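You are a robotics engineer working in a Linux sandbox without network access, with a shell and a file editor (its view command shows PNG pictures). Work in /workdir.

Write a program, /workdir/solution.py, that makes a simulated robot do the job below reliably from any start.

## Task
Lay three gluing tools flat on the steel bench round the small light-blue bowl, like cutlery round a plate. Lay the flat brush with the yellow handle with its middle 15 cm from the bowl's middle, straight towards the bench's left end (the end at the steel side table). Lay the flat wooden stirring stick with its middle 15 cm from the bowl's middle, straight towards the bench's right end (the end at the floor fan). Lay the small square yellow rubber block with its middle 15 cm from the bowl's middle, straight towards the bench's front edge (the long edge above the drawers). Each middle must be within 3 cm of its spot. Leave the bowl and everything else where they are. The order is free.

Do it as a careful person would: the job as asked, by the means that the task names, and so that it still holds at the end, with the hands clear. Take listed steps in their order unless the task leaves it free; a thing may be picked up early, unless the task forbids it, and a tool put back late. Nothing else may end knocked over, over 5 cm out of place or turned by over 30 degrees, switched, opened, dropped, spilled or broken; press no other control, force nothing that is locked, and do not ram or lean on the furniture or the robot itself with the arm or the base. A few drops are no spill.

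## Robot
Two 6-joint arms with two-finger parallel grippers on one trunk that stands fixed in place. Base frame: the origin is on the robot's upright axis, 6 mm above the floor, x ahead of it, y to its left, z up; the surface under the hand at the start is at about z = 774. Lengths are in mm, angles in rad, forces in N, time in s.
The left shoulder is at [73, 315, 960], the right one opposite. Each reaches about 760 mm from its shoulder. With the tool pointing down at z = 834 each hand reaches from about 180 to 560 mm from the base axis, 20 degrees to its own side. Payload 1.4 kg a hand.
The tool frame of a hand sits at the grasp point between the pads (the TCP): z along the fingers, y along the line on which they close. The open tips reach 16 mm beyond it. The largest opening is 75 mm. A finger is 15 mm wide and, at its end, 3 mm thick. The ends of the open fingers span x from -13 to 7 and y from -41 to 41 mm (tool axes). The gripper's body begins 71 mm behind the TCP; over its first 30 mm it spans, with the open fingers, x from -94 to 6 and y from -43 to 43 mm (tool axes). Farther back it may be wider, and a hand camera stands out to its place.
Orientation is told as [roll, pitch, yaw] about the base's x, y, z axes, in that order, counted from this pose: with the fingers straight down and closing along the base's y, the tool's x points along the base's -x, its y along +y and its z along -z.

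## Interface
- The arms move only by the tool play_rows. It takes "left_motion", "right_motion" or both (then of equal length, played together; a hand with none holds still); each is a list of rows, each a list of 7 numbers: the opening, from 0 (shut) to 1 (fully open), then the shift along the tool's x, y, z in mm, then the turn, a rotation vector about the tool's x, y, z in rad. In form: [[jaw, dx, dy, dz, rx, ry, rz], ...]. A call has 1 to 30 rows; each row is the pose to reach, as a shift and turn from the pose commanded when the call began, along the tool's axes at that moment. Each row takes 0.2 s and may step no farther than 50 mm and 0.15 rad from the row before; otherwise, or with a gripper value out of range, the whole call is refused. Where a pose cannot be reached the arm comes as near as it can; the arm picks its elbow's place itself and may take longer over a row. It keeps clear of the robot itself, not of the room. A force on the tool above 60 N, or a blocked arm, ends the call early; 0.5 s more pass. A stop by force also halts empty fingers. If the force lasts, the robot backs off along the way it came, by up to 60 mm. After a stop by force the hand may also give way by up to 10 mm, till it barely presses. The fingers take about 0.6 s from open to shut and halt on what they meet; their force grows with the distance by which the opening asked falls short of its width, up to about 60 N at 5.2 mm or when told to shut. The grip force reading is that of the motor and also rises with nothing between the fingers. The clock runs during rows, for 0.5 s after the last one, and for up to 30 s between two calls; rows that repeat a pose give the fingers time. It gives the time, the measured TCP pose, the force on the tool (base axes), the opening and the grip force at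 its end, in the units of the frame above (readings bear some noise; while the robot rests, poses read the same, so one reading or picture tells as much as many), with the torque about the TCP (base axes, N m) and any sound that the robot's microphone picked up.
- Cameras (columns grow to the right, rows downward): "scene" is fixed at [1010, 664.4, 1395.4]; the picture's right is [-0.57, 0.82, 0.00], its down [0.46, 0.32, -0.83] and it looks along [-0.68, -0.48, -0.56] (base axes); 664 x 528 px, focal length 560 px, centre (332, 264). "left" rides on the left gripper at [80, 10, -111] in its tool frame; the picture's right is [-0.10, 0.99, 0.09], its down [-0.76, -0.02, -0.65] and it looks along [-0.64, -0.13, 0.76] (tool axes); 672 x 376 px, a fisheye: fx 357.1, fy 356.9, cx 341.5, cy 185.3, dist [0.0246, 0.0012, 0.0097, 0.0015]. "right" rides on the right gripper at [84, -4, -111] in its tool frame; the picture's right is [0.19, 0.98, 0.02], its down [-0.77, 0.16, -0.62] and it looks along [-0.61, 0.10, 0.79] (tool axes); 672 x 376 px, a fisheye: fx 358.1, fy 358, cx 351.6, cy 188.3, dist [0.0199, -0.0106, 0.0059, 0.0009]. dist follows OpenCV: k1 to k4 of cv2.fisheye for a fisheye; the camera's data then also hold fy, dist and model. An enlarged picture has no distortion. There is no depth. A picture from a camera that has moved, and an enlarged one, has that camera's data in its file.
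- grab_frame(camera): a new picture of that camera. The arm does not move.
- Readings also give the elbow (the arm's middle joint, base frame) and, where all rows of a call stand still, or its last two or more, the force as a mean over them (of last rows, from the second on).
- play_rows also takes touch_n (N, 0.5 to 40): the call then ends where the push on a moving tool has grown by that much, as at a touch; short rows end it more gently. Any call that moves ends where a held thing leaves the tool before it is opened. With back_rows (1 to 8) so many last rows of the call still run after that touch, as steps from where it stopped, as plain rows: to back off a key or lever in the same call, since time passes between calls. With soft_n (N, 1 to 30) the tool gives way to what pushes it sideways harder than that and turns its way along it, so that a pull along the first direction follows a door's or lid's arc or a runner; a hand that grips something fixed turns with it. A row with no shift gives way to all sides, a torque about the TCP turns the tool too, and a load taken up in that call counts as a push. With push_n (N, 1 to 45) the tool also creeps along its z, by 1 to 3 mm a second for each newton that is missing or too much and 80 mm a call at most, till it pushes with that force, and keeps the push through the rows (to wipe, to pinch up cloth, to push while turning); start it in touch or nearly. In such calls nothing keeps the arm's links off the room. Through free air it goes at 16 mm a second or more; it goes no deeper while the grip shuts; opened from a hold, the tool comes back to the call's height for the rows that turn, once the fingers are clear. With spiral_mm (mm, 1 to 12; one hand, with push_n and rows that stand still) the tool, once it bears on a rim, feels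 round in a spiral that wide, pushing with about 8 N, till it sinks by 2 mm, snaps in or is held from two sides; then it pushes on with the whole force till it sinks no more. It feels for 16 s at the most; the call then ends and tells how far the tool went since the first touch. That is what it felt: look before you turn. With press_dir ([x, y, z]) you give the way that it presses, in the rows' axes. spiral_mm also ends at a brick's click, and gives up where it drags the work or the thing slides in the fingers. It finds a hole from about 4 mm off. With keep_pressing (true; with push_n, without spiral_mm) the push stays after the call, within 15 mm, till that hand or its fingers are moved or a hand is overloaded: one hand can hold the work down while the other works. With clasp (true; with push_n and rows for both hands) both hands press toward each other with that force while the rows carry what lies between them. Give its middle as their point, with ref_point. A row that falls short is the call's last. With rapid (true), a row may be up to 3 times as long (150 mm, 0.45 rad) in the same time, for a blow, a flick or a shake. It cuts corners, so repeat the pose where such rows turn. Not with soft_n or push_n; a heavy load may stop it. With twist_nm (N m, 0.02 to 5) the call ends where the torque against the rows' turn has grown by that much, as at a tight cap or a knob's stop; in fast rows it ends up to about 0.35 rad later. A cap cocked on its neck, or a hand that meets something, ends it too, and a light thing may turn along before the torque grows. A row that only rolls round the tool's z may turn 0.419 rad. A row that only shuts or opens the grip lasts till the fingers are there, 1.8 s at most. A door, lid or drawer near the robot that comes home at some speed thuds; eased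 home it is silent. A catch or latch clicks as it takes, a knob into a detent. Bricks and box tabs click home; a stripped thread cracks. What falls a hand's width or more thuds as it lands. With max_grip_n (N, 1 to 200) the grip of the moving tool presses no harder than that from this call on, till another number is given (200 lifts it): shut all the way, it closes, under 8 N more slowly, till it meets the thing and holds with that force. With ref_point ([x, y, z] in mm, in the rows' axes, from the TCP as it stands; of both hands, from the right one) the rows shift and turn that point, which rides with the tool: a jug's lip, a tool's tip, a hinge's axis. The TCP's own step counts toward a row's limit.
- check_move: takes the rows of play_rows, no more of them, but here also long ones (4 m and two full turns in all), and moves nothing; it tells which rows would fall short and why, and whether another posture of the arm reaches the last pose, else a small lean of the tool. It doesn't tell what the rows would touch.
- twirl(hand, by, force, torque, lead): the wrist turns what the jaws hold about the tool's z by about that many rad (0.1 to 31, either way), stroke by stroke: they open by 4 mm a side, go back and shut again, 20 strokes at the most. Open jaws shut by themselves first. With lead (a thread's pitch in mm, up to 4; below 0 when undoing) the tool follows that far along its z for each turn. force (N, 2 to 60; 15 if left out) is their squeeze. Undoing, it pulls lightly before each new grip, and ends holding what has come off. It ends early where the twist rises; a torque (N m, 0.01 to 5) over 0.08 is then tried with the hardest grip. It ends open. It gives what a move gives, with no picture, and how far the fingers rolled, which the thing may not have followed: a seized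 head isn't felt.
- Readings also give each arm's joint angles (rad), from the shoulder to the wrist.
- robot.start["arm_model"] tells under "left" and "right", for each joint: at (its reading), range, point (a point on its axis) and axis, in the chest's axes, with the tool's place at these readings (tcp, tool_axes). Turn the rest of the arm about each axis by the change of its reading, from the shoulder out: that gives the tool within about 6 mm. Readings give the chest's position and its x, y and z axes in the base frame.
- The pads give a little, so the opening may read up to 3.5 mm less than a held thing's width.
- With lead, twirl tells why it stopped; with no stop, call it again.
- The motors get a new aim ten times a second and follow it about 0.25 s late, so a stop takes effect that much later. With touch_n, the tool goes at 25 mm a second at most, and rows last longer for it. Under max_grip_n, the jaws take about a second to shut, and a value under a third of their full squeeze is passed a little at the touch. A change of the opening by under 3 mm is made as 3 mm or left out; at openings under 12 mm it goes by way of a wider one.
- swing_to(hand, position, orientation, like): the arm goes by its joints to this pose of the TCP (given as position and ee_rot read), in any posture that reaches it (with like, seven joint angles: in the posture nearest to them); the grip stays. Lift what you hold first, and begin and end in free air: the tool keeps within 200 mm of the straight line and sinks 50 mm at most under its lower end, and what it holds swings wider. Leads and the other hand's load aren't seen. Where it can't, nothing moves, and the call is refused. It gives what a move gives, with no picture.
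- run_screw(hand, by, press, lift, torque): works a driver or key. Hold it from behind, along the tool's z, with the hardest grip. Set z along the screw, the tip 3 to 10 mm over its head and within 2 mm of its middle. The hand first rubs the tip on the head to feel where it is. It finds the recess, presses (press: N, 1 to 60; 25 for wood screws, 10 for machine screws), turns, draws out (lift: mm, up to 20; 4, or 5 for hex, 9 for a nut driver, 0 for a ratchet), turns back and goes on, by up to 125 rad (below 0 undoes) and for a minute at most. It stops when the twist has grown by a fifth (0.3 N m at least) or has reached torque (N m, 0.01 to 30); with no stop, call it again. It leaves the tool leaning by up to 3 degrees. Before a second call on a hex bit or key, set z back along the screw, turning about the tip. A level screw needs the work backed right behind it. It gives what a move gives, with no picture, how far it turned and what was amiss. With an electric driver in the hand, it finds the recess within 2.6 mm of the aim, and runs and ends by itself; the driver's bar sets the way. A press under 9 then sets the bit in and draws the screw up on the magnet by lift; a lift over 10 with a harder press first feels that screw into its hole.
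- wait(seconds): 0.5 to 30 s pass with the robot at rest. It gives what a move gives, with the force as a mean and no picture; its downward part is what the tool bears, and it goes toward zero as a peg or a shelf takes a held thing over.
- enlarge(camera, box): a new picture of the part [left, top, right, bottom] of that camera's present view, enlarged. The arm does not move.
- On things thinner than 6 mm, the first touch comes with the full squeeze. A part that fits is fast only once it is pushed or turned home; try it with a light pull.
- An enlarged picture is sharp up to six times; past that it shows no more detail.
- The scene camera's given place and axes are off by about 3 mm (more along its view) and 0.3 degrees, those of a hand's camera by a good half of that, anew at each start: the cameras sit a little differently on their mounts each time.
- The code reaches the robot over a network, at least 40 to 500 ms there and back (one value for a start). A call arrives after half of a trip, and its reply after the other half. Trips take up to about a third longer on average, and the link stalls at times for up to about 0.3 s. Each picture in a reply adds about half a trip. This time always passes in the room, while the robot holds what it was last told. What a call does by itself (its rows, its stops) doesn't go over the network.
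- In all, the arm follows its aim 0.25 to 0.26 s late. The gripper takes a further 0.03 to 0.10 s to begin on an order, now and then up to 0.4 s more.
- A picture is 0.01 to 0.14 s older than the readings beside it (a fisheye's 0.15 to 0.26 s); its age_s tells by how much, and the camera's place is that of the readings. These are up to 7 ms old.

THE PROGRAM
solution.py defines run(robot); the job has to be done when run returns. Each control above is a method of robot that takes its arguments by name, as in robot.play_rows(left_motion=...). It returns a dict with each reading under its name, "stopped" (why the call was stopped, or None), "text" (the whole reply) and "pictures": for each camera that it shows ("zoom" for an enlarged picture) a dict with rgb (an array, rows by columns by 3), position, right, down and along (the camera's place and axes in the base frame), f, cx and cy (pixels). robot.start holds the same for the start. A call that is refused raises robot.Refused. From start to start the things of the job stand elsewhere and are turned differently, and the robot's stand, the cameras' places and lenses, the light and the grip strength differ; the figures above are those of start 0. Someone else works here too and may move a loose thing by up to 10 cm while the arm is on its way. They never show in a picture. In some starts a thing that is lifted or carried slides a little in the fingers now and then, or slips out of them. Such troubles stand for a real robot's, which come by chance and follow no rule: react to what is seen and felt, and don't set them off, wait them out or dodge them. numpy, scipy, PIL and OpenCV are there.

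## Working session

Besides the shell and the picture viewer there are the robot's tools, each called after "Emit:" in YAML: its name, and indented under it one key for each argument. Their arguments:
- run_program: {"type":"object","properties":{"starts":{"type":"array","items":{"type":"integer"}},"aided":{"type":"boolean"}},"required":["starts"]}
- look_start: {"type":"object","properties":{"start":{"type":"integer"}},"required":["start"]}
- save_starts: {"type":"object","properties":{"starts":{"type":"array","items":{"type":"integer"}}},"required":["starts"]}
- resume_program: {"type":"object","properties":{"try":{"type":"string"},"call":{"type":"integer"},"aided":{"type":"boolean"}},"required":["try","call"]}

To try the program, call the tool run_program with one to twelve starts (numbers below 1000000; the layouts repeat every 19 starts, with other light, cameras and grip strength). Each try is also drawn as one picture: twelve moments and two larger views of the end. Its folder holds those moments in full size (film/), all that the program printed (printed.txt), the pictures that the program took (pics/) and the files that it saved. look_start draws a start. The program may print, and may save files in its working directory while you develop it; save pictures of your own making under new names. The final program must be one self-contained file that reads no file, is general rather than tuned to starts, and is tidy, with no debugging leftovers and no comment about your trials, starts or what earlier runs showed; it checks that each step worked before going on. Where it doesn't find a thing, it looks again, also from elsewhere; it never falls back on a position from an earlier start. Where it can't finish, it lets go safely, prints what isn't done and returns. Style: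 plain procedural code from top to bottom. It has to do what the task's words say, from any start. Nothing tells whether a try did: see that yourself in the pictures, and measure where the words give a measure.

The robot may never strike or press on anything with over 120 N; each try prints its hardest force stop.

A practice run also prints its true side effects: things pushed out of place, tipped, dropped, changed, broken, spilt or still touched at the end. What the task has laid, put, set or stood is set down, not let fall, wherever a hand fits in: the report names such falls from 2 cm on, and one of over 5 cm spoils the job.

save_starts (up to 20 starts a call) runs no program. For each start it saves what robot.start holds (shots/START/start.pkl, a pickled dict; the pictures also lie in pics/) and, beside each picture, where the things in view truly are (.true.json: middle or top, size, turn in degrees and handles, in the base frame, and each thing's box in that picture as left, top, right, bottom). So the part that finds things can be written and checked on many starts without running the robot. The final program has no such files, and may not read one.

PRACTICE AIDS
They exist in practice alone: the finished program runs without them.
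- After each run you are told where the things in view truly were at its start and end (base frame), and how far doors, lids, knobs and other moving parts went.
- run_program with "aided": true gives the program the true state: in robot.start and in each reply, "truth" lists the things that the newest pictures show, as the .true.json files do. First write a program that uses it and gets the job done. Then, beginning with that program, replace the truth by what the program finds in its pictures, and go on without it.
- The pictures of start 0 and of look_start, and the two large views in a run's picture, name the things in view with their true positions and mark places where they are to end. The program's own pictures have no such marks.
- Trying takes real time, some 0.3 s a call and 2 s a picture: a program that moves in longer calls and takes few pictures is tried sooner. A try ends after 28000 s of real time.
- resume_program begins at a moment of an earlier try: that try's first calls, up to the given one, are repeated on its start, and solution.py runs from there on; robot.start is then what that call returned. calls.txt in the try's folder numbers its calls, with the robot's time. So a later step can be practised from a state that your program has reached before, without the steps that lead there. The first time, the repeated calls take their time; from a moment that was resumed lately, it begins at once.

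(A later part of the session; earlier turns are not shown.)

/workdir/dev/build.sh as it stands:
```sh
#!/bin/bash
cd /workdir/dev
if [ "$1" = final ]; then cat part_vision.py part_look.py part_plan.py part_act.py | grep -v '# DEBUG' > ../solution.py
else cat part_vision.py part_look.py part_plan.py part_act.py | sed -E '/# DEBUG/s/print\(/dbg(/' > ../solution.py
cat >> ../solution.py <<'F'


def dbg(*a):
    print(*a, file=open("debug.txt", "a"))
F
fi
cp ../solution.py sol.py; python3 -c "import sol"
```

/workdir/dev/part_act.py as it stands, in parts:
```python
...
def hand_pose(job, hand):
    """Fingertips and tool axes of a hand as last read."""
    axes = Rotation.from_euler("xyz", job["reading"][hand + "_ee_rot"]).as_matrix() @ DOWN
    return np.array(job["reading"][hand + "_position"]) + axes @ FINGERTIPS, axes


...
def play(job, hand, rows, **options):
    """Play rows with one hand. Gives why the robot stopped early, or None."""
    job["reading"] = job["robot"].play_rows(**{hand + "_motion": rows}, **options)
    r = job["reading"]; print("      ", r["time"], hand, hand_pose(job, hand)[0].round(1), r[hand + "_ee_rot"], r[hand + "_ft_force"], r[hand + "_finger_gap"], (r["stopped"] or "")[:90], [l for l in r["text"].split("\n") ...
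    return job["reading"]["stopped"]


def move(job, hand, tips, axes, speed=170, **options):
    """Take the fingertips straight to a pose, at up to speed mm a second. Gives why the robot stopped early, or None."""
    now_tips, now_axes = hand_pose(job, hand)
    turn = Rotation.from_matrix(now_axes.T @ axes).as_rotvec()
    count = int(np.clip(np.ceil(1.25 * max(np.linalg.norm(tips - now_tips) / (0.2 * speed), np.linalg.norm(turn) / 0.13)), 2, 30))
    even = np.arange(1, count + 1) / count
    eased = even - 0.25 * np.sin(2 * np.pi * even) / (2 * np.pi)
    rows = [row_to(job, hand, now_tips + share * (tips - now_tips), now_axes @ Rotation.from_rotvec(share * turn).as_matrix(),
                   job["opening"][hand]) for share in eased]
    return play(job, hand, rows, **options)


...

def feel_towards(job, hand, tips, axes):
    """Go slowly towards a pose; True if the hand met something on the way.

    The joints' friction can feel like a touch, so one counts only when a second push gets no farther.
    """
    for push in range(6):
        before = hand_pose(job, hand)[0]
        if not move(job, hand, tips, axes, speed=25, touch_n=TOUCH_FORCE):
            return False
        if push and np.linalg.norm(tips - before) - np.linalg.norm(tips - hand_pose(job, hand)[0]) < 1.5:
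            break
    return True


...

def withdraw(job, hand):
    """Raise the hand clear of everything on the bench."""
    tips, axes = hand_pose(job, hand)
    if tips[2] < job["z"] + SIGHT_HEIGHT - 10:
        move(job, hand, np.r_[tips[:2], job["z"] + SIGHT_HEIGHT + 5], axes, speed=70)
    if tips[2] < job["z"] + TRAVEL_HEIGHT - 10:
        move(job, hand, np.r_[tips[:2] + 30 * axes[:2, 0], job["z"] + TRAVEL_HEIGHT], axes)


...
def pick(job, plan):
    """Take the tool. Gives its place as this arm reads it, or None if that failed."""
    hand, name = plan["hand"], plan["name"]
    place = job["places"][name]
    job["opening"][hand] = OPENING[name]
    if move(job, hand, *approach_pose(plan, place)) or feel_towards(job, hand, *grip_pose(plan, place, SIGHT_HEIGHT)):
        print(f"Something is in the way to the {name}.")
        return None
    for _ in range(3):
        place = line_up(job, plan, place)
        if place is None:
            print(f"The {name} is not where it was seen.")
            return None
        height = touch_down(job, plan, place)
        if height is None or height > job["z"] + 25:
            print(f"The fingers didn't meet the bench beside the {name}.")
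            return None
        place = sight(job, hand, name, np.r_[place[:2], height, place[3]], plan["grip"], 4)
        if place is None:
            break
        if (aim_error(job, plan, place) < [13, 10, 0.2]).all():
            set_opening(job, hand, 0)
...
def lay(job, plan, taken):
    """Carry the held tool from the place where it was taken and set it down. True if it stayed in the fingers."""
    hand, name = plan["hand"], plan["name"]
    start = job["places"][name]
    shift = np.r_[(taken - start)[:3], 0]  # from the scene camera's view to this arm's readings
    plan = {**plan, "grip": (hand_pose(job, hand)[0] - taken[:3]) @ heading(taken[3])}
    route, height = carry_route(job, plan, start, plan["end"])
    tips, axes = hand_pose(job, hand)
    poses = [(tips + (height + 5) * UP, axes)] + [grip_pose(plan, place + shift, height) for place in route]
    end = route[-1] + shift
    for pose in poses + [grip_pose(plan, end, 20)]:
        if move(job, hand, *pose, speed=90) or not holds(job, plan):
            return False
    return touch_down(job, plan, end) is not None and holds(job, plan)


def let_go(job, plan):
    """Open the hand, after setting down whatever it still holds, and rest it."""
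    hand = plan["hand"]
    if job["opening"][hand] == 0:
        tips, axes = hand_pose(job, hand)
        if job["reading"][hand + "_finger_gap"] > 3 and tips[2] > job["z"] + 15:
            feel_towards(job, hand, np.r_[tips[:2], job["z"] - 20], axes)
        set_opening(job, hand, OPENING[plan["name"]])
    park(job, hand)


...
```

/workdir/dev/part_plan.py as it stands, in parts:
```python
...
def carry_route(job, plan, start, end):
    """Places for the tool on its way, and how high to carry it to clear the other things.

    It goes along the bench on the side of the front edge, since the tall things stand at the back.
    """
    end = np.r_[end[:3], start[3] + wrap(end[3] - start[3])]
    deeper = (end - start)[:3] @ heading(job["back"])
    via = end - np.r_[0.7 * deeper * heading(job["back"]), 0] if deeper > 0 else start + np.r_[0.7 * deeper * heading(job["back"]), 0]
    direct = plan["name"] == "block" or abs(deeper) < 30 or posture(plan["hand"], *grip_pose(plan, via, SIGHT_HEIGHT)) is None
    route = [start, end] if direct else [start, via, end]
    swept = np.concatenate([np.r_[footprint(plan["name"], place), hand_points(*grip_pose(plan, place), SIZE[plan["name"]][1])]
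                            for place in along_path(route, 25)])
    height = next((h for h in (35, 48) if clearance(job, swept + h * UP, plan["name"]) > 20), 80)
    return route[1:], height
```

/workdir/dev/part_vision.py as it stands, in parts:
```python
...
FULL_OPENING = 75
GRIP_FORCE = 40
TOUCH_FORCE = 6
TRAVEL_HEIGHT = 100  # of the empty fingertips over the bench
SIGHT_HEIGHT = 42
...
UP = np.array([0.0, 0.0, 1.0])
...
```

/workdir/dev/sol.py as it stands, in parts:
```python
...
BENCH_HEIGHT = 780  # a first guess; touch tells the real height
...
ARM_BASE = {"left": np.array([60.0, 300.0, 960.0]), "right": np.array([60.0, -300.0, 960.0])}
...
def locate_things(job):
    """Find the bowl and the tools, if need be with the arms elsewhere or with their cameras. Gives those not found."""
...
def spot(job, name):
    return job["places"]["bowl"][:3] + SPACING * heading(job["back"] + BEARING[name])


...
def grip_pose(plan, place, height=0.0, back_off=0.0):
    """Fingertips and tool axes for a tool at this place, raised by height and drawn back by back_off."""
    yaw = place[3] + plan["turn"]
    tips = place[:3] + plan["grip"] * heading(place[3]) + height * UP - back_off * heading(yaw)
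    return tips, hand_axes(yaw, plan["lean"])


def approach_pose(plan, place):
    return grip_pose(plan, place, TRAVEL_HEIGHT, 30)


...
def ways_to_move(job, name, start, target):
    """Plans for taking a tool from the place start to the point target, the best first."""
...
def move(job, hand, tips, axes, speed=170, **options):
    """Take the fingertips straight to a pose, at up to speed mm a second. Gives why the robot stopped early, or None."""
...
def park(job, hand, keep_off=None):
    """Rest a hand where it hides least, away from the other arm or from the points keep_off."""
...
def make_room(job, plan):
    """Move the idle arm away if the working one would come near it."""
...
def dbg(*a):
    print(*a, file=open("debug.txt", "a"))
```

Emit:
run_program:
  starts: [0,8,2,14]

```text
start 0: the program ran to its end; ended at 118 s after 78 calls; force stops 0; side effects: none; picture: runs/009_start0/film.png
truly, at the start (base frame, mm): glue brush middle [520.0, 412.0, 780.0], turned -7.0 degrees; gluing bench middle [813.0, -203.0, 384.0], turned -91.0 degrees; stirring stick middle [480.0, -243.0, 778.0], turned -6.0 degrees; crepe rubber block middle [422.0, 274.0, 786.0], turned -51.0 degrees; open upper on the side table middle [478.0, 691.0, 794.0]; small blue bowl middle [570.0, 104.0, 799.0], turned -91.0 degrees
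truly, at the end (base frame, mm): glue brush middle [580.0, 252.0, 780.0], turned -2.0 degrees; gluing bench middle [813.0, -203.0, 384.0], turned -91.0 degrees; stirring stick middle [567.0, -46.0, 778.0], turned -2.0 degrees; crepe rubber block middle [421.0, 111.0, 786.0], turned -93.0 degrees; small blue bowl middle [570.0, 104.0, 799.0], turned -91.0 degrees
truly, parts that move: top drawer slides from 0 (shut) to 360 (open) mm: 0 at the start, 0 to 0 on the way, 0 at the end; middle drawer slides from 0 (shut) to 360 (open) mm: 0 at the start, 0 to 0 on the way, 0 at the end
Done: the block lies 1 mm from its spot.
Done: the brush lies 4 mm from its spot.
Done: the stick lies 2 mm from its spot.

start 8: the program ran to its end; ended at 205 s after 134 calls; force stops 0; side effects: none; picture: runs/009_start8/film.png
truly, at the start (base frame, mm): glue brush middle [619.0, 398.0, 790.0], turned -7.0 degrees; gluing bench middle [975.0, -186.0, 394.0], turned -96.0 degrees; stirring stick middle [524.0, -281.0, 788.0], turned -15.0 degrees; crepe rubber block middle [592.0, 119.0, 796.0], turned -21.0 degrees
truly, at the end (base frame, mm): glue brush middle [619.0, 398.0, 790.0], turned -7.0 degrees; gluing bench middle [975.0, -186.0, 394.0], turned -96.0 degrees; stirring stick middle [734.0, -122.0, 788.0], turned 7.0 degrees; crepe rubber block middle [592.0, 119.0, 796.0], turned -21.0 degrees
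truly, parts that move: top drawer slides from 0 (shut) to 360 (open) mm: 0 at the start, 0 to 0 on the way, 0 at the end; middle drawer slides from 0 (shut) to 360 (open) mm: 0 at the start, 0 to 0 on the way, 0 at the end
Something is in the way to the block.
Something is in the way to the block.
Something is in the way to the block.
Something is in the way to the block.
Something is in the way to the block.
Something is in the way to the block.
Something is in the way to the brush.
Something is in the way to the block.
Something is in the way to the brush.
Something is in the way to the brush.
Something is in the way to the brush.
Something is in the way to the brush.
Something is in the way to the brush.
Something is in the way to the brush.
Not done: the block lies 76 mm from its spot.
Not done: the brush lies 269 mm from its spot.
Done: the stick lies 5 mm from its spot.

start 2: the program ran to its end; ended at 120 s after 74 calls; force stops 0; side effects: none; picture: runs/009_start2/film.png
truly, at the start (base frame, mm): glue brush middle [304.0, 336.0, 779.0], turned 10.0 degrees; gluing bench middle [816.0, -60.0, 383.0], turned -83.0 degrees; stirring stick middle [385.0, -264.0, 777.0], turned 3.0 degrees; crepe rubber block middle [392.0, 278.0, 786.0], turned 89.0 degrees; small blue bowl middle [540.0, 168.0, 798.0], turned -83.0 degrees
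truly, at the end (base frame, mm): glue brush middle [529.0, 316.0, 779.0], turned 8.0 degrees; gluing bench middle [816.0, -60.0, 383.0], turned -83.0 degrees; stirring stick middle [560.0, 24.0, 777.0], turned 7.0 degrees; crepe rubber block middle [389.0, 154.0, 786.0], turned 95.0 degrees; small blue bowl middle [540.0, 168.0, 798.0], turned -83.0 degrees; open upper on the side table middle [364.0, 781.0, 794.0]
truly, parts that move: top drawer slides from 0 (shut) to 360 (open) mm: 0 at the start, 0 to 0 on the way, 0 at the end; middle drawer slides from 0 (shut) to 360 (open) mm: 0 at the start, 0 to 0 on the way, 0 at the end
Done: the block lies 5 mm from its spot.
Done: the brush lies 3 mm from its spot.
Done: the stick lies 7 mm from its spot.

start 14: the program ran to its end; ended at 182 s after 100 calls; force stops 0; side effects: none; picture: runs/009_start14/film.png
truly, at the start (base frame, mm): glue brush middle [647.0, 232.0, 787.0], turned 8.0 degrees; gluing bench middle [973.0, -366.0, 392.0], turned -94.0 degrees; stirring stick middle [609.0, -373.0, 785.0], turned -24.0 degrees; crepe rubber block middle [596.0, 126.0, 794.0], turned 99.0 degrees; small blue bowl middle [728.0, -56.0, 807.0], turned -94.0 degrees; open upper on the side table middle [678.0, 542.0, 802.0]
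truly, at the end (base frame, mm): glue brush middle [736.0, 90.0, 787.0], turned -4.0 degrees; gluing bench middle [973.0, -366.0, 392.0], turned -94.0 degrees; stirring stick middle [719.0, -203.0, 785.0], turned -4.0 degrees; crepe rubber block middle [596.0, 126.0, 794.0], turned 99.0 degrees
truly, parts that move: top drawer slides from 0 (shut) to 360 (open) mm: 0 at the start, 0 to 0 on the way, 0 at the end; middle drawer slides from 0 (shut) to 360 (open) mm: 0 at the start, 0 to 0 on the way, 0 at the end
Something is in the way to the block.
Something is in the way to the block.
Something is in the way to the block.
Something is in the way to the block.
Something is in the way to the block.
Something is in the way to the block.
Something is in the way to the block.
Not done: the block lies 174 mm from its spot.
Done: the brush lies 9 mm from its spot.
Done: the stick lies 5 mm from its spot.
```

```bash
cd /workdir; head -16 runs/009_start8/debug.txt | cut -c1-260; echo; head -14 runs/009_start14/debug.txt | tail -8| cut -c1-260; echo; head -32 runs/009_start0/debug.txt | cut -c1-150
```

```text
   bowl 0.9773649139811984 [7.53117555e+02 2.30910671e+01 7.80000000e+02 7.62744161e-01] 0.9591943996209499
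   edge -6.199999999999999 452.21872286128655 1082.1388170737773
   match block 0.966 [587.56 114.43 780.     1.2 ] [-0.31 -0.49 -1.07] 0.864
   match brush 0.96 [612.41 393.89 780.     6.17] [-0.03 -0.24 -1.14] False
   match stick 0.971 [ 518.85 -287.75  780.      2.88] [ 0.   -0.17 -0.61] False
STATE 780 {'bowl': [753.12, 23.09, 780.0, 0.76], 'block': [587.56, 114.43, 780.0, 1.2], 'brush': [612.41, 393.89, 780.0, 6.17], 'stick': [518.85, -287.75, 780.0, 2.88]} {'block': np.float64(76.9), 'brush': np.float64(271.6), 'stick': np.float64(271.5)} []
       5.3 right [ 260.  -129.4  965.1] [0.0, -0.094, 0.697] [0.6, 1.5, 1.1] 75.0  []
   check {'name': 'block', 'hand': 'left', 'turn': np.float64(4.71), 'lean': np.float64(0.59), 'grip': np.int64(0), 'end': array([603.99,  39.29, 780.  ,  -4.82]), 'cost': np.float64(5.87)} every row is in reach
       9.6 left [557.1 127.3 883.2] [-0.003, -0.59, -0.37] [-7.4, 4.1, -1.5] 75.0  []
       12.4 left [573.1 120.  848.5] [-0.003, -0.585, -0.37] [1.7, -0.2, -0.3] 75.0 stopped in row 11 (left hand): the force on the tool changed by as much as was asked; the  []
       13.3 left [573.7 119.  847.3] [-0.003, -0.59, -0.37] [3.1, -0.7, 1.0] 75.0 stopped in row 2 (left hand): the force on the tool changed by as much as was asked; the c []
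       14.3 left [555.9 126.  879.2] [-0.002, -0.597, -0.37] [8.2, -2.3, -0.8] 75.0  []
       17.1 left [302.  210.9 967.9] [0.0, -0.105, -0.353] [3.2, -0.3, 1.1] 75.0  []
   bowl 0.9790614332363727 [7.53065389e+02 2.31281067e+01 7.80000000e+02 6.27960769e-01] 0.9599104381571254
STATE 780 {'bowl': [753.07, 23.13, 780.0, 0.63], 'block': [586.65, 113.58, 780.0, 1.22], 'brush': [612.0, 393.94, 780.0, 6.17], 'stick': [522.74, -289.61, 780.0, 2.88]} {'block': np.float64(76.2), 'brush': np.float64(271.8), 'stick': np.float64(269.5)} []
   check {'name': 'block', 'hand': 'left', 'turn': np.float64(4.71), 'lean': np.float64(0.59), 'grip': np.int64(0), 'end': array([603.94,  39.33, 780.  ,  -4.82]), 'cost': np.float64(5.85)} every row is in reach

       6.3 right [ 305.3 -211.4  964.9] [0.002, -0.098, 0.344] [3.4, 1.5, 1.6] 75.0  []
   check {'name': 'block', 'hand': 'left', 'turn': np.float64(0.0), 'lean': np.float64(0.66), 'grip': np.int64(0), 'end': array([ 5.822e+02, -4.595e+01,  7.800e+02, -2.600e-01]), 'cost': np.float64(19.17)} every row is in reach
       10.7 left [564.5 125.4 880.6] [0.0, -0.654, 0.129] [-5.7, 3.0, -0.7] 75.0  []
       13.7 left [582.9 123.8 849.4] [0.003, -0.662, 0.138] [-0.5, -0.3, -1.2] 75.0 stopped in row 11 (left hand): the force on the tool changed by as much as was asked; the  []
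       15.4 left [585.8 125.  850.5] [-0.002, -0.668, 0.141] [4.6, -2.6, 0.0] 75.0 stopped in row 4 (left hand): the force on the tool changed by as much as was asked; the c []
       16.6 left [564.8 121.1 876. ] [-0.005, -0.667, 0.138] [4.7, -1.6, 0.0] 75.0  []
       19.6 left [304.1 209.  968. ] [0.011, -0.107, -0.344] [0.0, -1.0, 0.4] 75.0  []
   bowl 0.9564093042784717 [731.92355023 -55.75029252 780.           2.14109415] 0.7741843289797044

   bowl 0.9471107673578785 [5.75234182e+02 1.13641565e+02 7.80000000e+02 6.39620156e-02] 0.7882455964025946
   edge -1.5999999999999992 292.8368479739386 516.5276223123075
   match block 0.967 [4.2819e+02 2.8001e+02 7.8000e+02 7.0000e-01] [0.79 0.65 0.12] 0.882
   match brush 0.918 [524.17 416.93 780.     6.17] [ 0.59  0.4  -0.98] False
   match stick 0.972 [ 483.57 -233.96  780.      3.04] [ 0.26  0.14 -0.09] False
STATE 780 {'bowl': [575.23, 113.64, 780.0, 0.06], 'block': [428.19, 280.01, 780.0, 0.7], 'brush': [524.17, 416.93, 780.0, 6.17], 'stick': [483.57, -23
       5.8 right [ 260.3 -132.4  964.3] [-0.003, -0.093, 0.696] [2.5, 2.2, 2.4] 75.0  []
   check {'name': 'block', 'hand': 'left', 'turn': np.float64(0.0), 'lean': np.float64(0.31), 'grip': np.int64(0), 'end': array([ 4.2529e+02,  1.1783e
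       9.3 left [401.6 262.  880. ] [0.001, -0.303, 0.691] [-6.4, 2.9, -1.5] 75.0  []
       13.3 left [433.3 276.2 826.7] [-0.012, -0.33, 0.705] [-0.9, -0.4, 1.7] 75.0  []
   sight block 0.958 [-6.610e+00 -5.700e-01 -1.295e+01  2.000e-02 -1.000e-02] [-0.   -0.03 -0.57]
   sight block 0.845 [ -6.46  -0.52 -13.07   0.02  -0.02] [ 0.   -0.02 -0.55]
   aim [8.05 5.65 0.01]
       16.0 left [422.1 276.2 818.2] [0.009, -0.309, 0.702] [-4.0, 1.2, -0.3] 75.0  []
   sight block 0.948 [  1.39   0.17 -13.12   0.    -0.04] [ 0.07 -0.04 -0.59]
   sight block 0.874 [ 5.800e-01  1.400e-01 -1.248e+01  1.000e-02 -2.000e-02] [ 0.04 -0.05 -0.6 ]
   sight block 0.656 [-9.600e-01  3.100e-01 -1.125e+01  1.000e-02 -0.000e+00] [ 0.09 -0.   -0.55]
   sight block 0.758 [ 4.050e+00  4.600e-01 -1.547e+01  1.000e-02 -4.000e-02] [ 0.05 -0.01 -0.55]
   aim [1.89 1.32 0.01]
       21.3 left [426.8 277.  774.3] [-0.005, -0.321, 0.712] [2.8, 0.5, 0.8] 75.0 stopped in row 14 (left hand): the force on the tool changed by as m
       22.7 left [423.6 277.5 775.5] [0.009, -0.309, 0.71] [-1.1, 0.3, -0.2] 75.0 stopped in row 4 (left hand): the force on the tool changed by as mu
   sight block 0.935 [-0.08 -1.33 -6.41 -0.01 -0.04] [ 0.18  0.01 -0.56]
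   sight block 0.818 [-10.12  -0.84  -2.65   0.09   0.05] [ 0.1  -0.07 -0.59]
   sight block 0.804 [-12.21  -0.98  -1.78   0.1    0.06] [-0.05 -0.23 -0.71]
   sight block 0.45 [-2.26e+01 -1.49e+00 -4.68e+00  1.30e-01  1.00e-02] [-0.15 -0.23 -0.38]
   aim [0.18 2.71 0.01]
       26.7 left [424.9 277.2 775.4] [0.004, -0.312, 0.712] [2.5, -1.6, 0.5] 45.7  []
       27.9 left [418.6 278.2 806.9] [0.019, -0.297, 0.708] [-1.2, 0.0, -2.1] 45.7  []
       31.0 left [427.7 117.2 818.1] [0.002, -0.33, -0.007] [0.3, 1.2, -0.5] 45.7  []
       32.0 left [426.8 111.5 799.2] [0.002, -0.323, -0.031] [0.3, 0.2, 1.5] 45.7  []
       34.4 left [424.5 112.1 776.7] [0.002, -0.316, -0.035] [1.3, 0.1, 0.5] 45.7 stopped in row 9 (left hand): the force on the tool changed by as mu
       35.4 left [424.7 112.5 776.7] [0.002, -0.316, -0.033] [-0.3, 0.1, 1.0] 45.7 stopped in row 2 (left hand): the force on the tool changed by as m
```

```bash
cd /workdir; grep -A42 "check {'name': 'brush'" runs/009_start14/debug.txt | grep -v -E 'STATE|bowl|check' | sed 's/(left hand): the force.*//' | head -34 | cut -c1-150; cat > solution.py <<'E'
E
cat dev/sol.py > solution.py; cat >> solution.py <<'E'

def run(robot):
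    job = {"robot": robot, "reading": robot.start, "opening": dict.fromkeys(ARM_BASE, 50),
           "z": BENCH_HEIGHT, "touches": [], "back": None, "edge": None, "places": {}, "seen_by": {}}
    locate_things(job)
    np.set_printoptions(suppress=True)
    for name in ("brush","stick"):
        plan=ways_to_move(job,name,job["places"][name],spot(job,name))[0]; make_room(job,plan); h=plan["hand"]; e=plan["end"]
        move(job,h,*approach_pose(plan,e)); move(job,h,*grip_pose(plan,e,60))
        dbg("FREE",name,plan["lean"])
        for n in (3,5,7,9,12):
            dbg(n); move(job,h,*grip_pose(plan,e,20),speed=25,touch_n=n)
            if not job["reading"]["stopped"]: break
        dbg("TOUCH")
        for n in (7,7,12,16,20):
            move(job,h,*grip_pose(plan,e,-45),speed=25,touch_n=n)
        park(job,h)
E
```

```text
       56.9 left [551.4 220.3 880.8] [0.002, -0.759, 0.124] [-6.3, 1.7, -1.0] 56.0  []
       61.3 left [589.4 227.2 823.1] [-0.003, -0.771, 0.157] [-5.1, 0.6, 1.4] 56.0  []
   sight brush 0.958 [ 8.43  0.2  -6.25 -0.01 -0.03] [ 0.52  0.35 -0.63]
   sight brush 0.85 [24.62  0.47 -7.44 -0.03 -0.08] [ 0.56  0.43 -0.39]
   sight brush 0.829 [ 15.41  -0.57 -10.43  -0.02  -0.05] [ 0.46  0.33 -0.49]
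   sight brush 0.786 [ 16.7   -1.03 -12.53  -0.03  -0.09] [ 0.43  0.32 -0.42]
   aim [7.2  1.16 0.03]
       67.1 left [598.5 226.7 782.5] [-0.005, -0.78, 0.147] [1.7, -0.2, -0.2] 56.0 stopped in row 13 
       68.8 left [600.1 227.2 782.4] [-0.005, -0.787, 0.14] [-3.1, 0.7, -1.1] 56.0 stopped in row 4 
   sight brush 0.906 [-3.32 -1.41 -6.11 -0.01 -0.04] [ 0.13 -0.04 -0.64]
   sight brush 0.78 [15.04 -1.83 -4.86 -0.04 -0.09] [ 0.36  0.2  -0.52]
   sight brush 0.917 [-8.76 -0.81 -4.97 -0.01 -0.03] [ 0.08 -0.09 -0.62]
   sight brush 0.814 [20.56 -2.24 -3.96 -0.04 -0.11] [ 0.35  0.19 -0.52]
   sight brush 0.66 [ 2.7  -2.79 -8.7  -0.04 -0.11] [-0.3  -0.47 -1.15]
   sight brush 0.777 [-0.08 -1.87 -7.   -0.01 -0.05] [ 0.36  0.2  -0.48]
   sight brush 0.695 [ 1.8  -2.61 -8.31 -0.04 -0.09] [-0.23 -0.38 -1.05]
   aim [12.17  0.31  0.02]
       73.7 left [599.3 227.5 782.2] [-0.004, -0.78, 0.133] [0.9, 0.7, -0.7] 21.6  []
       75.7 left [594.2 228.7 854.3] [0.01, -0.747, 0.122] [0.2, -0.1, -3.0] 21.6  []
       78.6 left [624.8 101.4 878.2] [-0.009, -0.789, -0.054] [-9.4, 4.4, -1.8] 21.6  []
       80.6 left [696.   93.9 876.5] [-0.014, -0.803, -0.049] [-2.8, 1.3, 1.7] 21.6  ['left hand out of reach, approached as far as the arm can: row 6
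       82.6 left [688.5  93.  794.9] [0.012, -0.742, -0.082] [-11.4, 3.0, 2.2] 21.6  []
       84.1 left [689.1  94.  788.8] [0.011, -0.74, -0.081] [5.7, -2.3, -0.4] 21.6 stopped in row 3 
       85.5 left [688.6  94.5 787.9] [0.012, -0.735, -0.08] [-4.7, 1.0, -0.5] 21.6 stopped in row 2 
       87.5 left [688.3  93.9 787.7] [0.011, -0.738, -0.08] [2.4, -0.3, 0.2] 55.6  []
       89.2 left [686.5  95.8 814.5] [0.016, -0.728, -0.082] [7.2, -3.2, -2.0] 55.6  []
       90.5 left [669.4  97.3 882.9] [0.007, -0.747, -0.082] [2.1, -0.3, -0.5] 55.6  []
       94.3 left [304.7 208.8 971. ] [0.01, -0.112, -0.34] [4.3, -0.8, 1.6] 55.6  []
   match brush 0.933 [737.32  90.01 782.4    6.2 ] [ 0.4   0.19 -0.9 ] False
       100.0 right [ 537.1 -338.8  883.1] [-0.002, -0.655, -0.408] [-8.7, -0.4, -1.2] 48.0  []
       104.4 right [ 570.5 -357.1  825.5] [-0.003, -0.665, -0.433] [-5.3, 0.2, 0.8] 48.0  []
   sight stick 0.957 [ 1.363e+01  2.640e+00 -1.280e+00  1.000e-02  3.000e-02] [0.77 0.56 0.14]
   aim [15.98  1.11  0.02]
       108.1 right [ 557.  -353.6  816.4] [-0.005, -0.656, -0.417] [5.2, 0.5, -0.8] 48.0  []
```

Emit:
run_program:
  starts: [8,16,33]

```text
start 8: the program ran to its end; ended at 61 s after 34 calls; force stops 0; side effects: none; picture: runs/010_start8/film.png
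truly, at the start (base frame, mm): glue brush middle [619.0, 398.0, 790.0], turned -7.0 degrees; gluing bench middle [975.0, -186.0, 394.0], turned -96.0 degrees; stirring stick middle [524.0, -281.0, 788.0], turned -15.0 degrees; crepe rubber block middle [592.0, 119.0, 796.0], turned -21.0 degrees
truly, at the end (base frame, mm): glue brush middle [619.0, 398.0, 790.0], turned -7.0 degrees; gluing bench middle [975.0, -186.0, 394.0], turned -96.0 degrees; stirring stick middle [524.0, -281.0, 788.0], turned -15.0 degrees; crepe rubber block middle [592.0, 119.0, 796.0], turned -21.0 degrees
truly, parts that move: top drawer slides from 0 (shut) to 360 (open) mm: 0 at the start, 0 to 0 on the way, 0 at the end

start 16: the program ran to its end; ended at 49 s after 28 calls; force stops 0; side effects: none; picture: runs/010_start16/film.png
truly, at the start (base frame, mm): glue brush middle [435.0, 228.0, 781.0], turned 7.0 degrees; gluing bench middle [745.0, -321.0, 385.0], turned -96.0 degrees; stirring stick middle [403.0, -343.0, 779.0], turned -34.0 degrees; crepe rubber block middle [343.0, 72.0, 788.0], turned 129.0 degrees; small blue bowl middle [494.0, -45.0, 800.0], turned -96.0 degrees
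truly, at the end (base frame, mm): glue brush middle [435.0, 228.0, 781.0], turned 7.0 degrees; gluing bench middle [745.0, -321.0, 385.0], turned -96.0 degrees; stirring stick middle [403.0, -343.0, 779.0], turned -34.0 degrees; crepe rubber block middle [343.0, 72.0, 788.0], turned 129.0 degrees; small blue bowl middle [494.0, -45.0, 800.0], turned -96.0 degrees

start 33: the program ran to its end; ended at 60 s after 34 calls; force stops 0; side effects: none; picture: runs/010_start33/film.png
truly, at the start (base frame, mm): glue brush middle [647.0, 232.0, 787.0], turned 8.0 degrees; gluing bench middle [973.0, -366.0, 392.0], turned -94.0 degrees; stirring stick middle [609.0, -373.0, 785.0], turned -24.0 degrees; crepe rubber block middle [596.0, 126.0, 794.0], turned 99.0 degrees; small blue bowl middle [728.0, -56.0, 807.0], turned -94.0 degrees; open upper on the side table middle [678.0, 542.0, 802.0]
truly, at the end (base frame, mm): glue brush middle [647.0, 232.0, 787.0], turned 8.0 degrees; gluing bench middle [973.0, -366.0, 392.0], turned -94.0 degrees; stirring stick middle [609.0, -373.0, 785.0], turned -24.0 degrees; crepe rubber block middle [596.0, 126.0, 794.0], turned 99.0 degrees
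```

```bash
cd /workdir; for s in 8 16 33; do echo == $s; grep -A14 FREE runs/010_start$s/debug.txt | sed -E 's/\((left|right) hand\): the force.*//; s/\] \[[^]]*\] \[/] [/; s/ +/ /g' | cut -c1-100 | tr '\n' ';' | sed 's/FREE/\nFREE/g; s/TOUCH/\nTOUCH/g; s/stopped in row/S/g; s/ left / /g; s/ right / /g'; echo; done
```

```text
== 8

FREE brush 0.767944870877505;3; 9.4 [704.7 177.4 843. ] [-7.9, 1.9, -0.8] 50.0 S 1 ;5; 10.1 [706. 175.8 846.5] [3.8, -1.3, 0.8] 50.0 S 1 ;7; 11.5 [704.3 176.3 839.3] [-4.8, 1.6, -3.1] 50.0 S 4 ;9; 12.9 [704.7 176.4 840.2] [4.7, -1.3, 0.3] 50.0 S 4 ;12; 14.3 [705.2 177.1 841.8] [0.3, -1.5, -0.1] 50.0 S 4 ;
TOUCH; 15.4 [705.3 176.9 841.7] [0.1, -0.4, 0.4] 50.0 S 2 ; 16.5 [705.5 176.6 842.7] [8.4, -1.5, 1.1] 50.0 S 3 ; 17.6 [704.5 176.6 842.2] [-1.7, 0.8, 0.3] 50.0 S 3 ;--;
FREE stick 0.7155849933176751;3; 38.5 [ 677.2 -132. 839.7] [-6.7, -1.5, -1.3] 50.0 S 2 ;5; 39.2 [ 678.7 -131.9 844. ] [-12.6, -3.7, -1.2] 50.0 S 1 ;7; 40.1 [ 680.2 -131.3 844.6] [2.3, 1.0, 0.6] 50.0 S 2 ;9; 41.1 [ 680.1 -131.7 845.4] [-1.4, 0.9, -0.1] 50.0 S 2 ;12; 42.1 [ 680. -131.8 846.5] [-4.5, -1.6, -1.3] 50.0 S 2 ;
TOUCH; 43.1 [ 679.7 -132. 846.4] [-6.4, -1.9, -0.5] 50.0 S 2 ; 44.2 [ 679.9 -131.7 847.3] [-7.2, -1.9, -0.7] 50.0 S 2 ; 49.2 [ 683.6 -128.8 788.6] [3.3, 2.4, 1.4] 50.0 S 22 ;
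== 16

FREE brush 0.3141592653589793;3; 7.7 [470.6 104.6 830.8] [1.0, -0.6, -0.4] 50.0 S 5 ;5; 9.9 [473.2 104.2 809. ] [-0.4, -1.8, 2.5] 50.0 [];
TOUCH; 12.8 [470.1 105.8 782.2] [-6.3, 2.3, -0.6] 50.0 S 12 ; 14.6 [468.1 106.5 782.2] [-0.2, 0.8, -0.3] 50.0 S 6 ; 16.6 [469.1 106.4 782.3] [0.7, -0.2, 1.1] 50.0 S 7 ; 19.1 [466.2 106.9 781.9] [3.2, -0.4, 3.0] 50.0 S 10 ; 22.2 [458.8 109.9 781.2] [0.7, -0.3, 3.1] 50.0 S 12 ; 23.8 [460.8 108.9 814.8] [-0.7, 0.5, -0.2] 50.0 []; 24.9 [432. 112.4 882.3] [1.5, -1.2, -1.7] 50.0 []; 26.9 [306.3 207.9 968.6] [3.3, -1.1, 0.9] 50.0 []; 28.7 [ 409.9 -187.5 879.3] [1.5, 1.4, 0.7] 50.0 [];--;
FREE stick 0.3141592653589793;3; 31.2 [ 442.8 -193.7 834.4] [0.7, 0.4, -0.5] 50.0 S 5 ;5; 33.6 [ 444.3 -192.8 806.7] [-0.6, 0.9, 2.0] 50.0 [];
TOUCH; 36.4 [ 440.4 -193.4 777.8] [-2.2, -0.1, 0.6] 50.0 S 11 ; 37.9 [ 439.2 -193.9 777.7] [0.9, 0.7, 0.1] 50.0 S 5 ; 39.8 [ 439.6 -193.8 777.6] [2.1, 0.9, 1.7] 50.0 S 6 ; 42.0 [ 436.6 -195.1 778. ] [-0.2, -0.3, -0.1] 50.0 S 8 ; 44.4 [ 435.3 -195.1 777.4] [2.9, 1.8, 2.9] 50.0 S 9 ; 46.0 [ 434.1 -196.4 818.7] [-0.5, 0.5, -2.9] 50.0 []; 47.2 [ 407.3 -192.9 881. ] [3.4, 1.4, -2.1] 50.0 []; 48.8 [ 305.3 -212.5 965.2] [0.0, -1.0, -1.6] 50.0 [];
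== 33

FREE brush 0.767944870877505;3; 9.9 [680.9 96.3 837.1] [-7.7, 3.4, 0.0] 49.9 S 2 ;5; 10.9 [681.8 95.2 839.9] [1.1, -0.9, 0.3] 49.9 S 2 ;7; 11.9 [680.4 96.2 836.3] [4.0, -1.5, 0.0] 49.9 S 2 ;9; 12.8 [679.4 95.8 836.2] [-2.2, 0.6, 0.5] 49.9 S 2 ;12; 15.4 [686.1 96.2 811.6] [0.5, -0.7, 2.8] 49.9 [];
TOUCH; 16.4 [684.7 96.6 807.1] [5.3, -2.3, 0.3] 49.9 S 2 ; 17.3 [684.3 96.9 806.4] [-11.8, 4.8, 0.2] 49.9 S 2 ; 19.5 [684.8 97. 789.3] [11.0, -3.8, -2.0] 49.9 S 8 ;--;
FREE stick 0.6632251157578453;3; 37.5 [ 680.3 -201.8 839.7] [-1.8, -0.6, -0.7] 49.9 S 2 ;5; 38.4 [ 681.1 -201.8 841.8] [2.8, 0.0, 0.3] 49.9 S 2 ;7; 39.7 [ 679.4 -202.3 836.4] [-2.1, 0.3, -0.3] 49.9 S 4 ;9; 40.9 [ 679. -202.8 835. ] [-1.9, -0.4, -0.9] 49.9 S 3 ;12; 43.3 [ 682.4 -200.3 810.8] [-5.0, -1.0, 2.3] 49.9 [];
TOUCH; 44.6 [ 678.5 -200.4 802.3] [-8.0, -1.6, -0.5] 49.9 S 4 ; 45.6 [ 680.1 -200.6 805.2] [0.0, -0.1, 0.5] 49.9 S 2 ; 46.6 [ 680.5 -200.2 806.2] [-5.0, -1.2, -0.2] 49.9 S 2 ;
```

```bash
cd /workdir/dev; python3 - <<'E'
s=open('part_act.py').read()
a=s.index('def feel_towards'); b=s.index('def withdraw')
s=s[:a]+'''def nudge_up(job, hand, distance):
    """Shift the hand's command straight up, or down if distance is negative. Gives the fingertips' height after it."""
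    shift = hand_pose(job, hand)[1].T @ (distance * UP)
    count = 1 + int(abs(distance) / 12)
    play(job, hand, [[job["opening"][hand] / FULL_OPENING, *(shift * (i + 1) / count).tolist(), 0, 0, 0] for i in range(count)])
    return hand_pose(job, hand)[0][2]


def touch_down(job, hand, tips, axes):
    """Lower the fingertips onto the bench near the point tips. Gives the height they rest at, or None if nothing is there.

    The force readings of a stretched arm are mostly friction, but the arm is soft:
    it has landed when it no longer follows small steps down.
    """
    if move(job, hand, tips, axes, speed=35):
        return None
    commanded = tips[2]
    heights = [hand_pose(job, hand)[0][2]]
    landed = False
    while not landed and heights[-1] > tips[2] - 25 and len(heights) < 12:
        heights.append(nudge_up(job, hand, -FEEL_STEP))
        commanded -= FEEL_STEP
        landed = len(heights) > 2 and heights[-3] - heights[-1] < FEEL_STEP / 2
    nudge_up(job, hand, heights[-1] - commanded - 2)
    return heights[-1] if landed else None


'''+s[b:]
s=s.replace('or feel_towards(job, hand, *grip_pose(plan, place, SIGHT_HEIGHT)):','or move(job, hand, *grip_pose(plan, place, SIGHT_HEIGHT), speed=60):')
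s=s.replace('height = touch_down(job, plan, place)','height = touch_down(job, hand, *grip_pose(plan, place))')
s=s.replace('return touch_down(job, plan, end) is not None','return touch_down(job, hand, *grip_pose(plan, end)) is not None')
s=s.replace('''feel_towards(job, hand, np.r_[tips[:2], job["z"] - 20], axes)''','''touch_down(job, hand, np.r_[tips[:2], job["z"]], axes)''')
s=s.replace('''    poses = [(tips + (height + 5) * UP, axes)] + [grip_pose(plan, place + shift, height) for place in route]
''','''    poses = [(tips + SIGHT_HEIGHT * UP, axes)]
    if height > SIGHT_HEIGHT:
        poses += [grip_pose(plan, place + shift, height, 20) for place in [start] + route]
    else:
        poses += [grip_pose(plan, place + shift, height) for place in route]
''')
s=s.replace('def move(job, hand, tips, axes, speed=170, **options):','def move(job, hand, tips, axes, speed=170):').replace('    return play(job, hand, rows, **options)','    return play(job, hand, rows)')
open('part_act.py','w').write(s)
s=open('part_plan.py').read().replace('(35, 48)','(35, 55)'); open('part_plan.py','w').write(s)
s=open('part_vision.py').read().replace('TOUCH_FORCE = 6','FEEL_STEP = 5'); open('part_vision.py','w').write(s)
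E
sed -i 's/^def dbg(\*a):/np.set_printoptions(suppress=True, precision=2, legacy="1.25")\ndef dbg(*a):/' build.sh; ./build.sh
```

```text
(no output)
```

Emit:
run_program:
  starts: [8,14,7,1,15,6]

```text
start 8: the program ran to its end; ended at 130 s after 100 calls; force stops 0; side effects: none; picture: runs/011_start8/film.png
truly, at the start (base frame, mm): glue brush middle [619.0, 398.0, 790.0], turned -7.0 degrees; gluing bench middle [975.0, -186.0, 394.0], turned -96.0 degrees; stirring stick middle [524.0, -281.0, 788.0], turned -15.0 degrees; crepe rubber block middle [592.0, 119.0, 796.0], turned -21.0 degrees
truly, at the end (base frame, mm): glue brush middle [775.0, 181.0, 790.0], turned -7.0 degrees; gluing bench middle [975.0, -186.0, 394.0], turned -96.0 degrees; stirring stick middle [740.0, -122.0, 788.0], turned 7.0 degrees; crepe rubber block middle [603.0, 45.0, 796.0], turned -7.0 degrees
truly, parts that move: top drawer slides from 0 (shut) to 360 (open) mm: 0 at the start, 0 to 0 on the way, 0 at the end; middle drawer slides from 0 (shut) to 360 (open) mm: 0 at the start, 0 to 0 on the way, 0 at the end
Done: the block lies 5 mm from its spot.
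Done: the brush lies 3 mm from its spot.
Done: the stick lies 1 mm from its spot.

start 14: the program ran to its end; ended at 154 s after 102 calls; force stops 0; side effects: none; picture: runs/011_start14/film.png
truly, at the start (base frame, mm): glue brush middle [647.0, 232.0, 787.0], turned 8.0 degrees; gluing bench middle [973.0, -366.0, 392.0], turned -94.0 degrees; stirring stick middle [609.0, -373.0, 785.0], turned -24.0 degrees; crepe rubber block middle [596.0, 126.0, 794.0], turned 99.0 degrees; small blue bowl middle [728.0, -56.0, 807.0], turned -94.0 degrees; open upper on the side table middle [678.0, 542.0, 802.0]
truly, at the end (base frame, mm): glue brush middle [747.0, 89.0, 787.0], turned -3.0 degrees; gluing bench middle [973.0, -366.0, 392.0], turned -94.0 degrees; stirring stick middle [727.0, -205.0, 785.0], turned -4.0 degrees; crepe rubber block middle [583.0, -47.0, 794.0], turned 76.0 degrees
truly, parts that move: top drawer slides from 0 (shut) to 360 (open) mm: 0 at the start, 0 to 0 on the way, 0 at the end; middle drawer slides from 0 (shut) to 360 (open) mm: 0 at the start, 0 to 0 on the way, 0 at the end
Done: the block lies 3 mm from its spot.
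Done: the brush lies 5 mm from its spot.
Done: the stick lies 6 mm from its spot.

start 7: the program ran to its end; ended at 123 s after 91 calls; force stops 0; side effects: none; picture: runs/011_start7/film.png
truly, at the start (base frame, mm): glue brush middle [247.0, 719.0, 789.0], turned 68.0 degrees; gluing bench middle [883.0, 516.0, 393.0], turned -49.0 degrees; stirring stick middle [628.0, 112.0, 787.0], turned 34.0 degrees; crepe rubber block middle [267.0, 610.0, 796.0], turned 75.0 degrees; open upper on the side table middle [38.0, 959.0, 804.0]
truly, at the end (base frame, mm): glue brush middle [412.0, 701.0, 789.0], turned 42.0 degrees; gluing bench middle [883.0, 516.0, 393.0], turned -49.0 degrees; stirring stick middle [622.0, 461.0, 787.0], turned 41.0 degrees; crepe rubber block middle [392.0, 490.0, 796.0], turned 132.0 degrees; small blue bowl middle [510.0, 582.0, 808.0], turned -49.0 degrees
truly, parts that move: top drawer slides from 0 (shut) to 360 (open) mm: 0 at the start, 0 to 0 on the way, 0 at the end; middle drawer slides from 0 (shut) to 360 (open) mm: 0 at the start, 0 to 0 on the way, 0 at the end
Done: the block lies 11 mm from its spot.
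Done: the brush lies 7 mm from its spot.
Done: the stick lies 11 mm from its spot.

start 1: the program ran to its end; ended at 240 s after 179 calls; force stops 0; side effects: none; picture: runs/011_start1/film.png
truly, at the start (base frame, mm): glue brush middle [380.0, 462.0, 781.0], turned 24.0 degrees; gluing bench middle [826.0, -122.0, 385.0], turned -84.0 degrees; stirring stick middle [463.0, -427.0, 779.0], turned -10.0 degrees; crepe rubber block middle [296.0, 229.0, 788.0], turned 103.0 degrees; open upper on the side table middle [388.0, 726.0, 796.0]; small blue bowl middle [540.0, 30.0, 801.0], turned -84.0 degrees
truly, at the end (base frame, mm): glue brush middle [523.0, 171.0, 781.0], turned 5.0 degrees; gluing bench middle [826.0, -122.0, 385.0], turned -84.0 degrees; stirring stick middle [564.0, -121.0, 779.0], turned 14.0 degrees; crepe rubber block middle [394.0, 13.0, 788.0], turned 14.0 degrees; small blue bowl middle [540.0, 30.0, 801.0], turned -84.0 degrees; blue foam offcut middle [634.0, -420.0, 778.0]
truly, parts that move: top drawer slides from 0 (shut) to 360 (open) mm: 0 at the start, 0 to 0 on the way, 0 at the end; middle drawer slides from 0 (shut) to 360 (open) mm: 0 at the start, 0 to 0 on the way, 0 at the end
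The stick didn't get to its spot in the fingers.
Done: the block lies 1 mm from its spot.
Done: the brush lies 12 mm from its spot.
Done: the stick lies 6 mm from its spot.

start 15: the program ran to its end; ended at 153 s after 116 calls; force stops 0; side effects: none; picture: runs/011_start15/film.png
truly, at the start (base frame, mm): glue brush middle [501.0, 290.0, 795.0], turned 19.0 degrees; gluing bench middle [727.0, -202.0, 399.0], turned -94.0 degrees; stirring stick middle [358.0, -405.0, 793.0], turned -23.0 degrees; crepe rubber block middle [255.0, 186.0, 802.0], turned 59.0 degrees; small blue bowl middle [493.0, -32.0, 815.0], turned -94.0 degrees; screw cap middle [582.0, -389.0, 993.0], turned -50.0 degrees; bottle of glue middle [582.0, -389.0, 893.0], turned -50.0 degrees; blue foam offcut middle [486.0, -463.0, 791.0]
truly, at the end (base frame, mm): glue brush middle [510.0, 115.0, 795.0], turned -1.0 degrees; gluing bench middle [727.0, -202.0, 399.0], turned -94.0 degrees; stirring stick middle [487.0, -175.0, 793.0], turned -2.0 degrees; crepe rubber block middle [345.0, -26.0, 802.0], turned 90.0 degrees; screw cap middle [582.0, -389.0, 993.0], turned -50.0 degrees; bottle of glue middle [582.0, -389.0, 893.0], turned -50.0 degrees; blue foam offcut middle [486.0, -463.0, 791.0]; small blue bowl middle [493.0, -32.0, 815.0], turned -94.0 degrees; top drawer middle [306.0, -508.0, 658.0], slid to 0.0 (shut 0.0, open 360.0)
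truly, parts that move: top drawer slides from 0 (shut) to 360 (open) mm: 0 at the start, 0 to 0 on the way, 0 at the end; middle drawer slides from 0 (shut) to 360 (open) mm: 0 at the start, 0 to 0 on the way, 0 at the end
The brush didn't get to its spot in the fingers.
Done: the block lies 6 mm from its spot.
Done: the brush lies 6 mm from its spot.
Done: the stick lies 7 mm from its spot.

start 6: the program ran to its end; ended at 194 s after 151 calls; force stops 0; side effects: none; picture: runs/011_start6/film.png
truly, at the start (base frame, mm): glue brush middle [617.0, -360.0, 793.0], turned -49.0 degrees; gluing bench middle [462.0, -969.0, 397.0], turned -134.0 degrees; stirring stick middle [197.0, -755.0, 791.0], turned -60.0 degrees; crepe rubber block middle [434.0, -302.0, 799.0], turned 119.0 degrees; small blue bowl middle [493.0, -609.0, 812.0], turned -134.0 degrees
truly, at the end (base frame, mm): glue brush middle [599.0, -502.0, 793.0], turned -47.0 degrees; gluing bench middle [462.0, -969.0, 397.0], turned -134.0 degrees; stirring stick middle [387.0, -723.0, 791.0], turned -48.0 degrees; crepe rubber block middle [391.0, -506.0, 799.0], turned 42.0 degrees; small blue bowl middle [493.0, -609.0, 812.0], turned -134.0 degrees
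truly, parts that move: top drawer slides from 0 (shut) to 360 (open) mm: 0 at the start, 0 to 0 on the way, 0 at the end; middle drawer slides from 0 (shut) to 360 (open) mm: 0 at the start, 0 to 0 on the way, 0 at the end
The stick didn't get to its spot in the fingers.
The stick didn't get to its spot in the fingers.
Done: the block lies 7 mm from its spot.
Done: the brush lies 6 mm from its spot.
Done: the stick lies 5 mm from its spot.
```

```bash
cd /workdir; ls; ls runs | tail -20; wc -l dev/part_*.py; cat dev/build.sh
```

```text
dev
pics
runs
shots
solution.py
start0
002_start0
007_start13
007_start3
007_start6
007_start8
008_start8
009_start0
009_start14
009_start2
009_start8
010_start16
010_start33
010_start8
011_start1
011_start14
011_start15
011_start6
011_start7
011_start8
  243 dev/part_act.py
  156 dev/part_look.py
  188 dev/part_plan.py
  300 dev/part_vision.py
  887 total
#!/bin/bash
cd /workdir/dev
if [ "$1" = final ]; then cat part_vision.py part_look.py part_plan.py part_act.py | grep -v '# DEBUG' > ../solution.py
else cat part_vision.py part_look.py part_plan.py part_act.py | sed -E '/# DEBUG/s/print\(/dbg(/' > ../solution.py
cat >> ../solution.py <<'F'


np.set_printoptions(suppress=True, precision=2, legacy="1.25")
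def dbg(*a):
    print(*a, file=open("debug.txt", "a"))
F
fi
cp ../solution.py sol.py; python3 -c "import sol"
```

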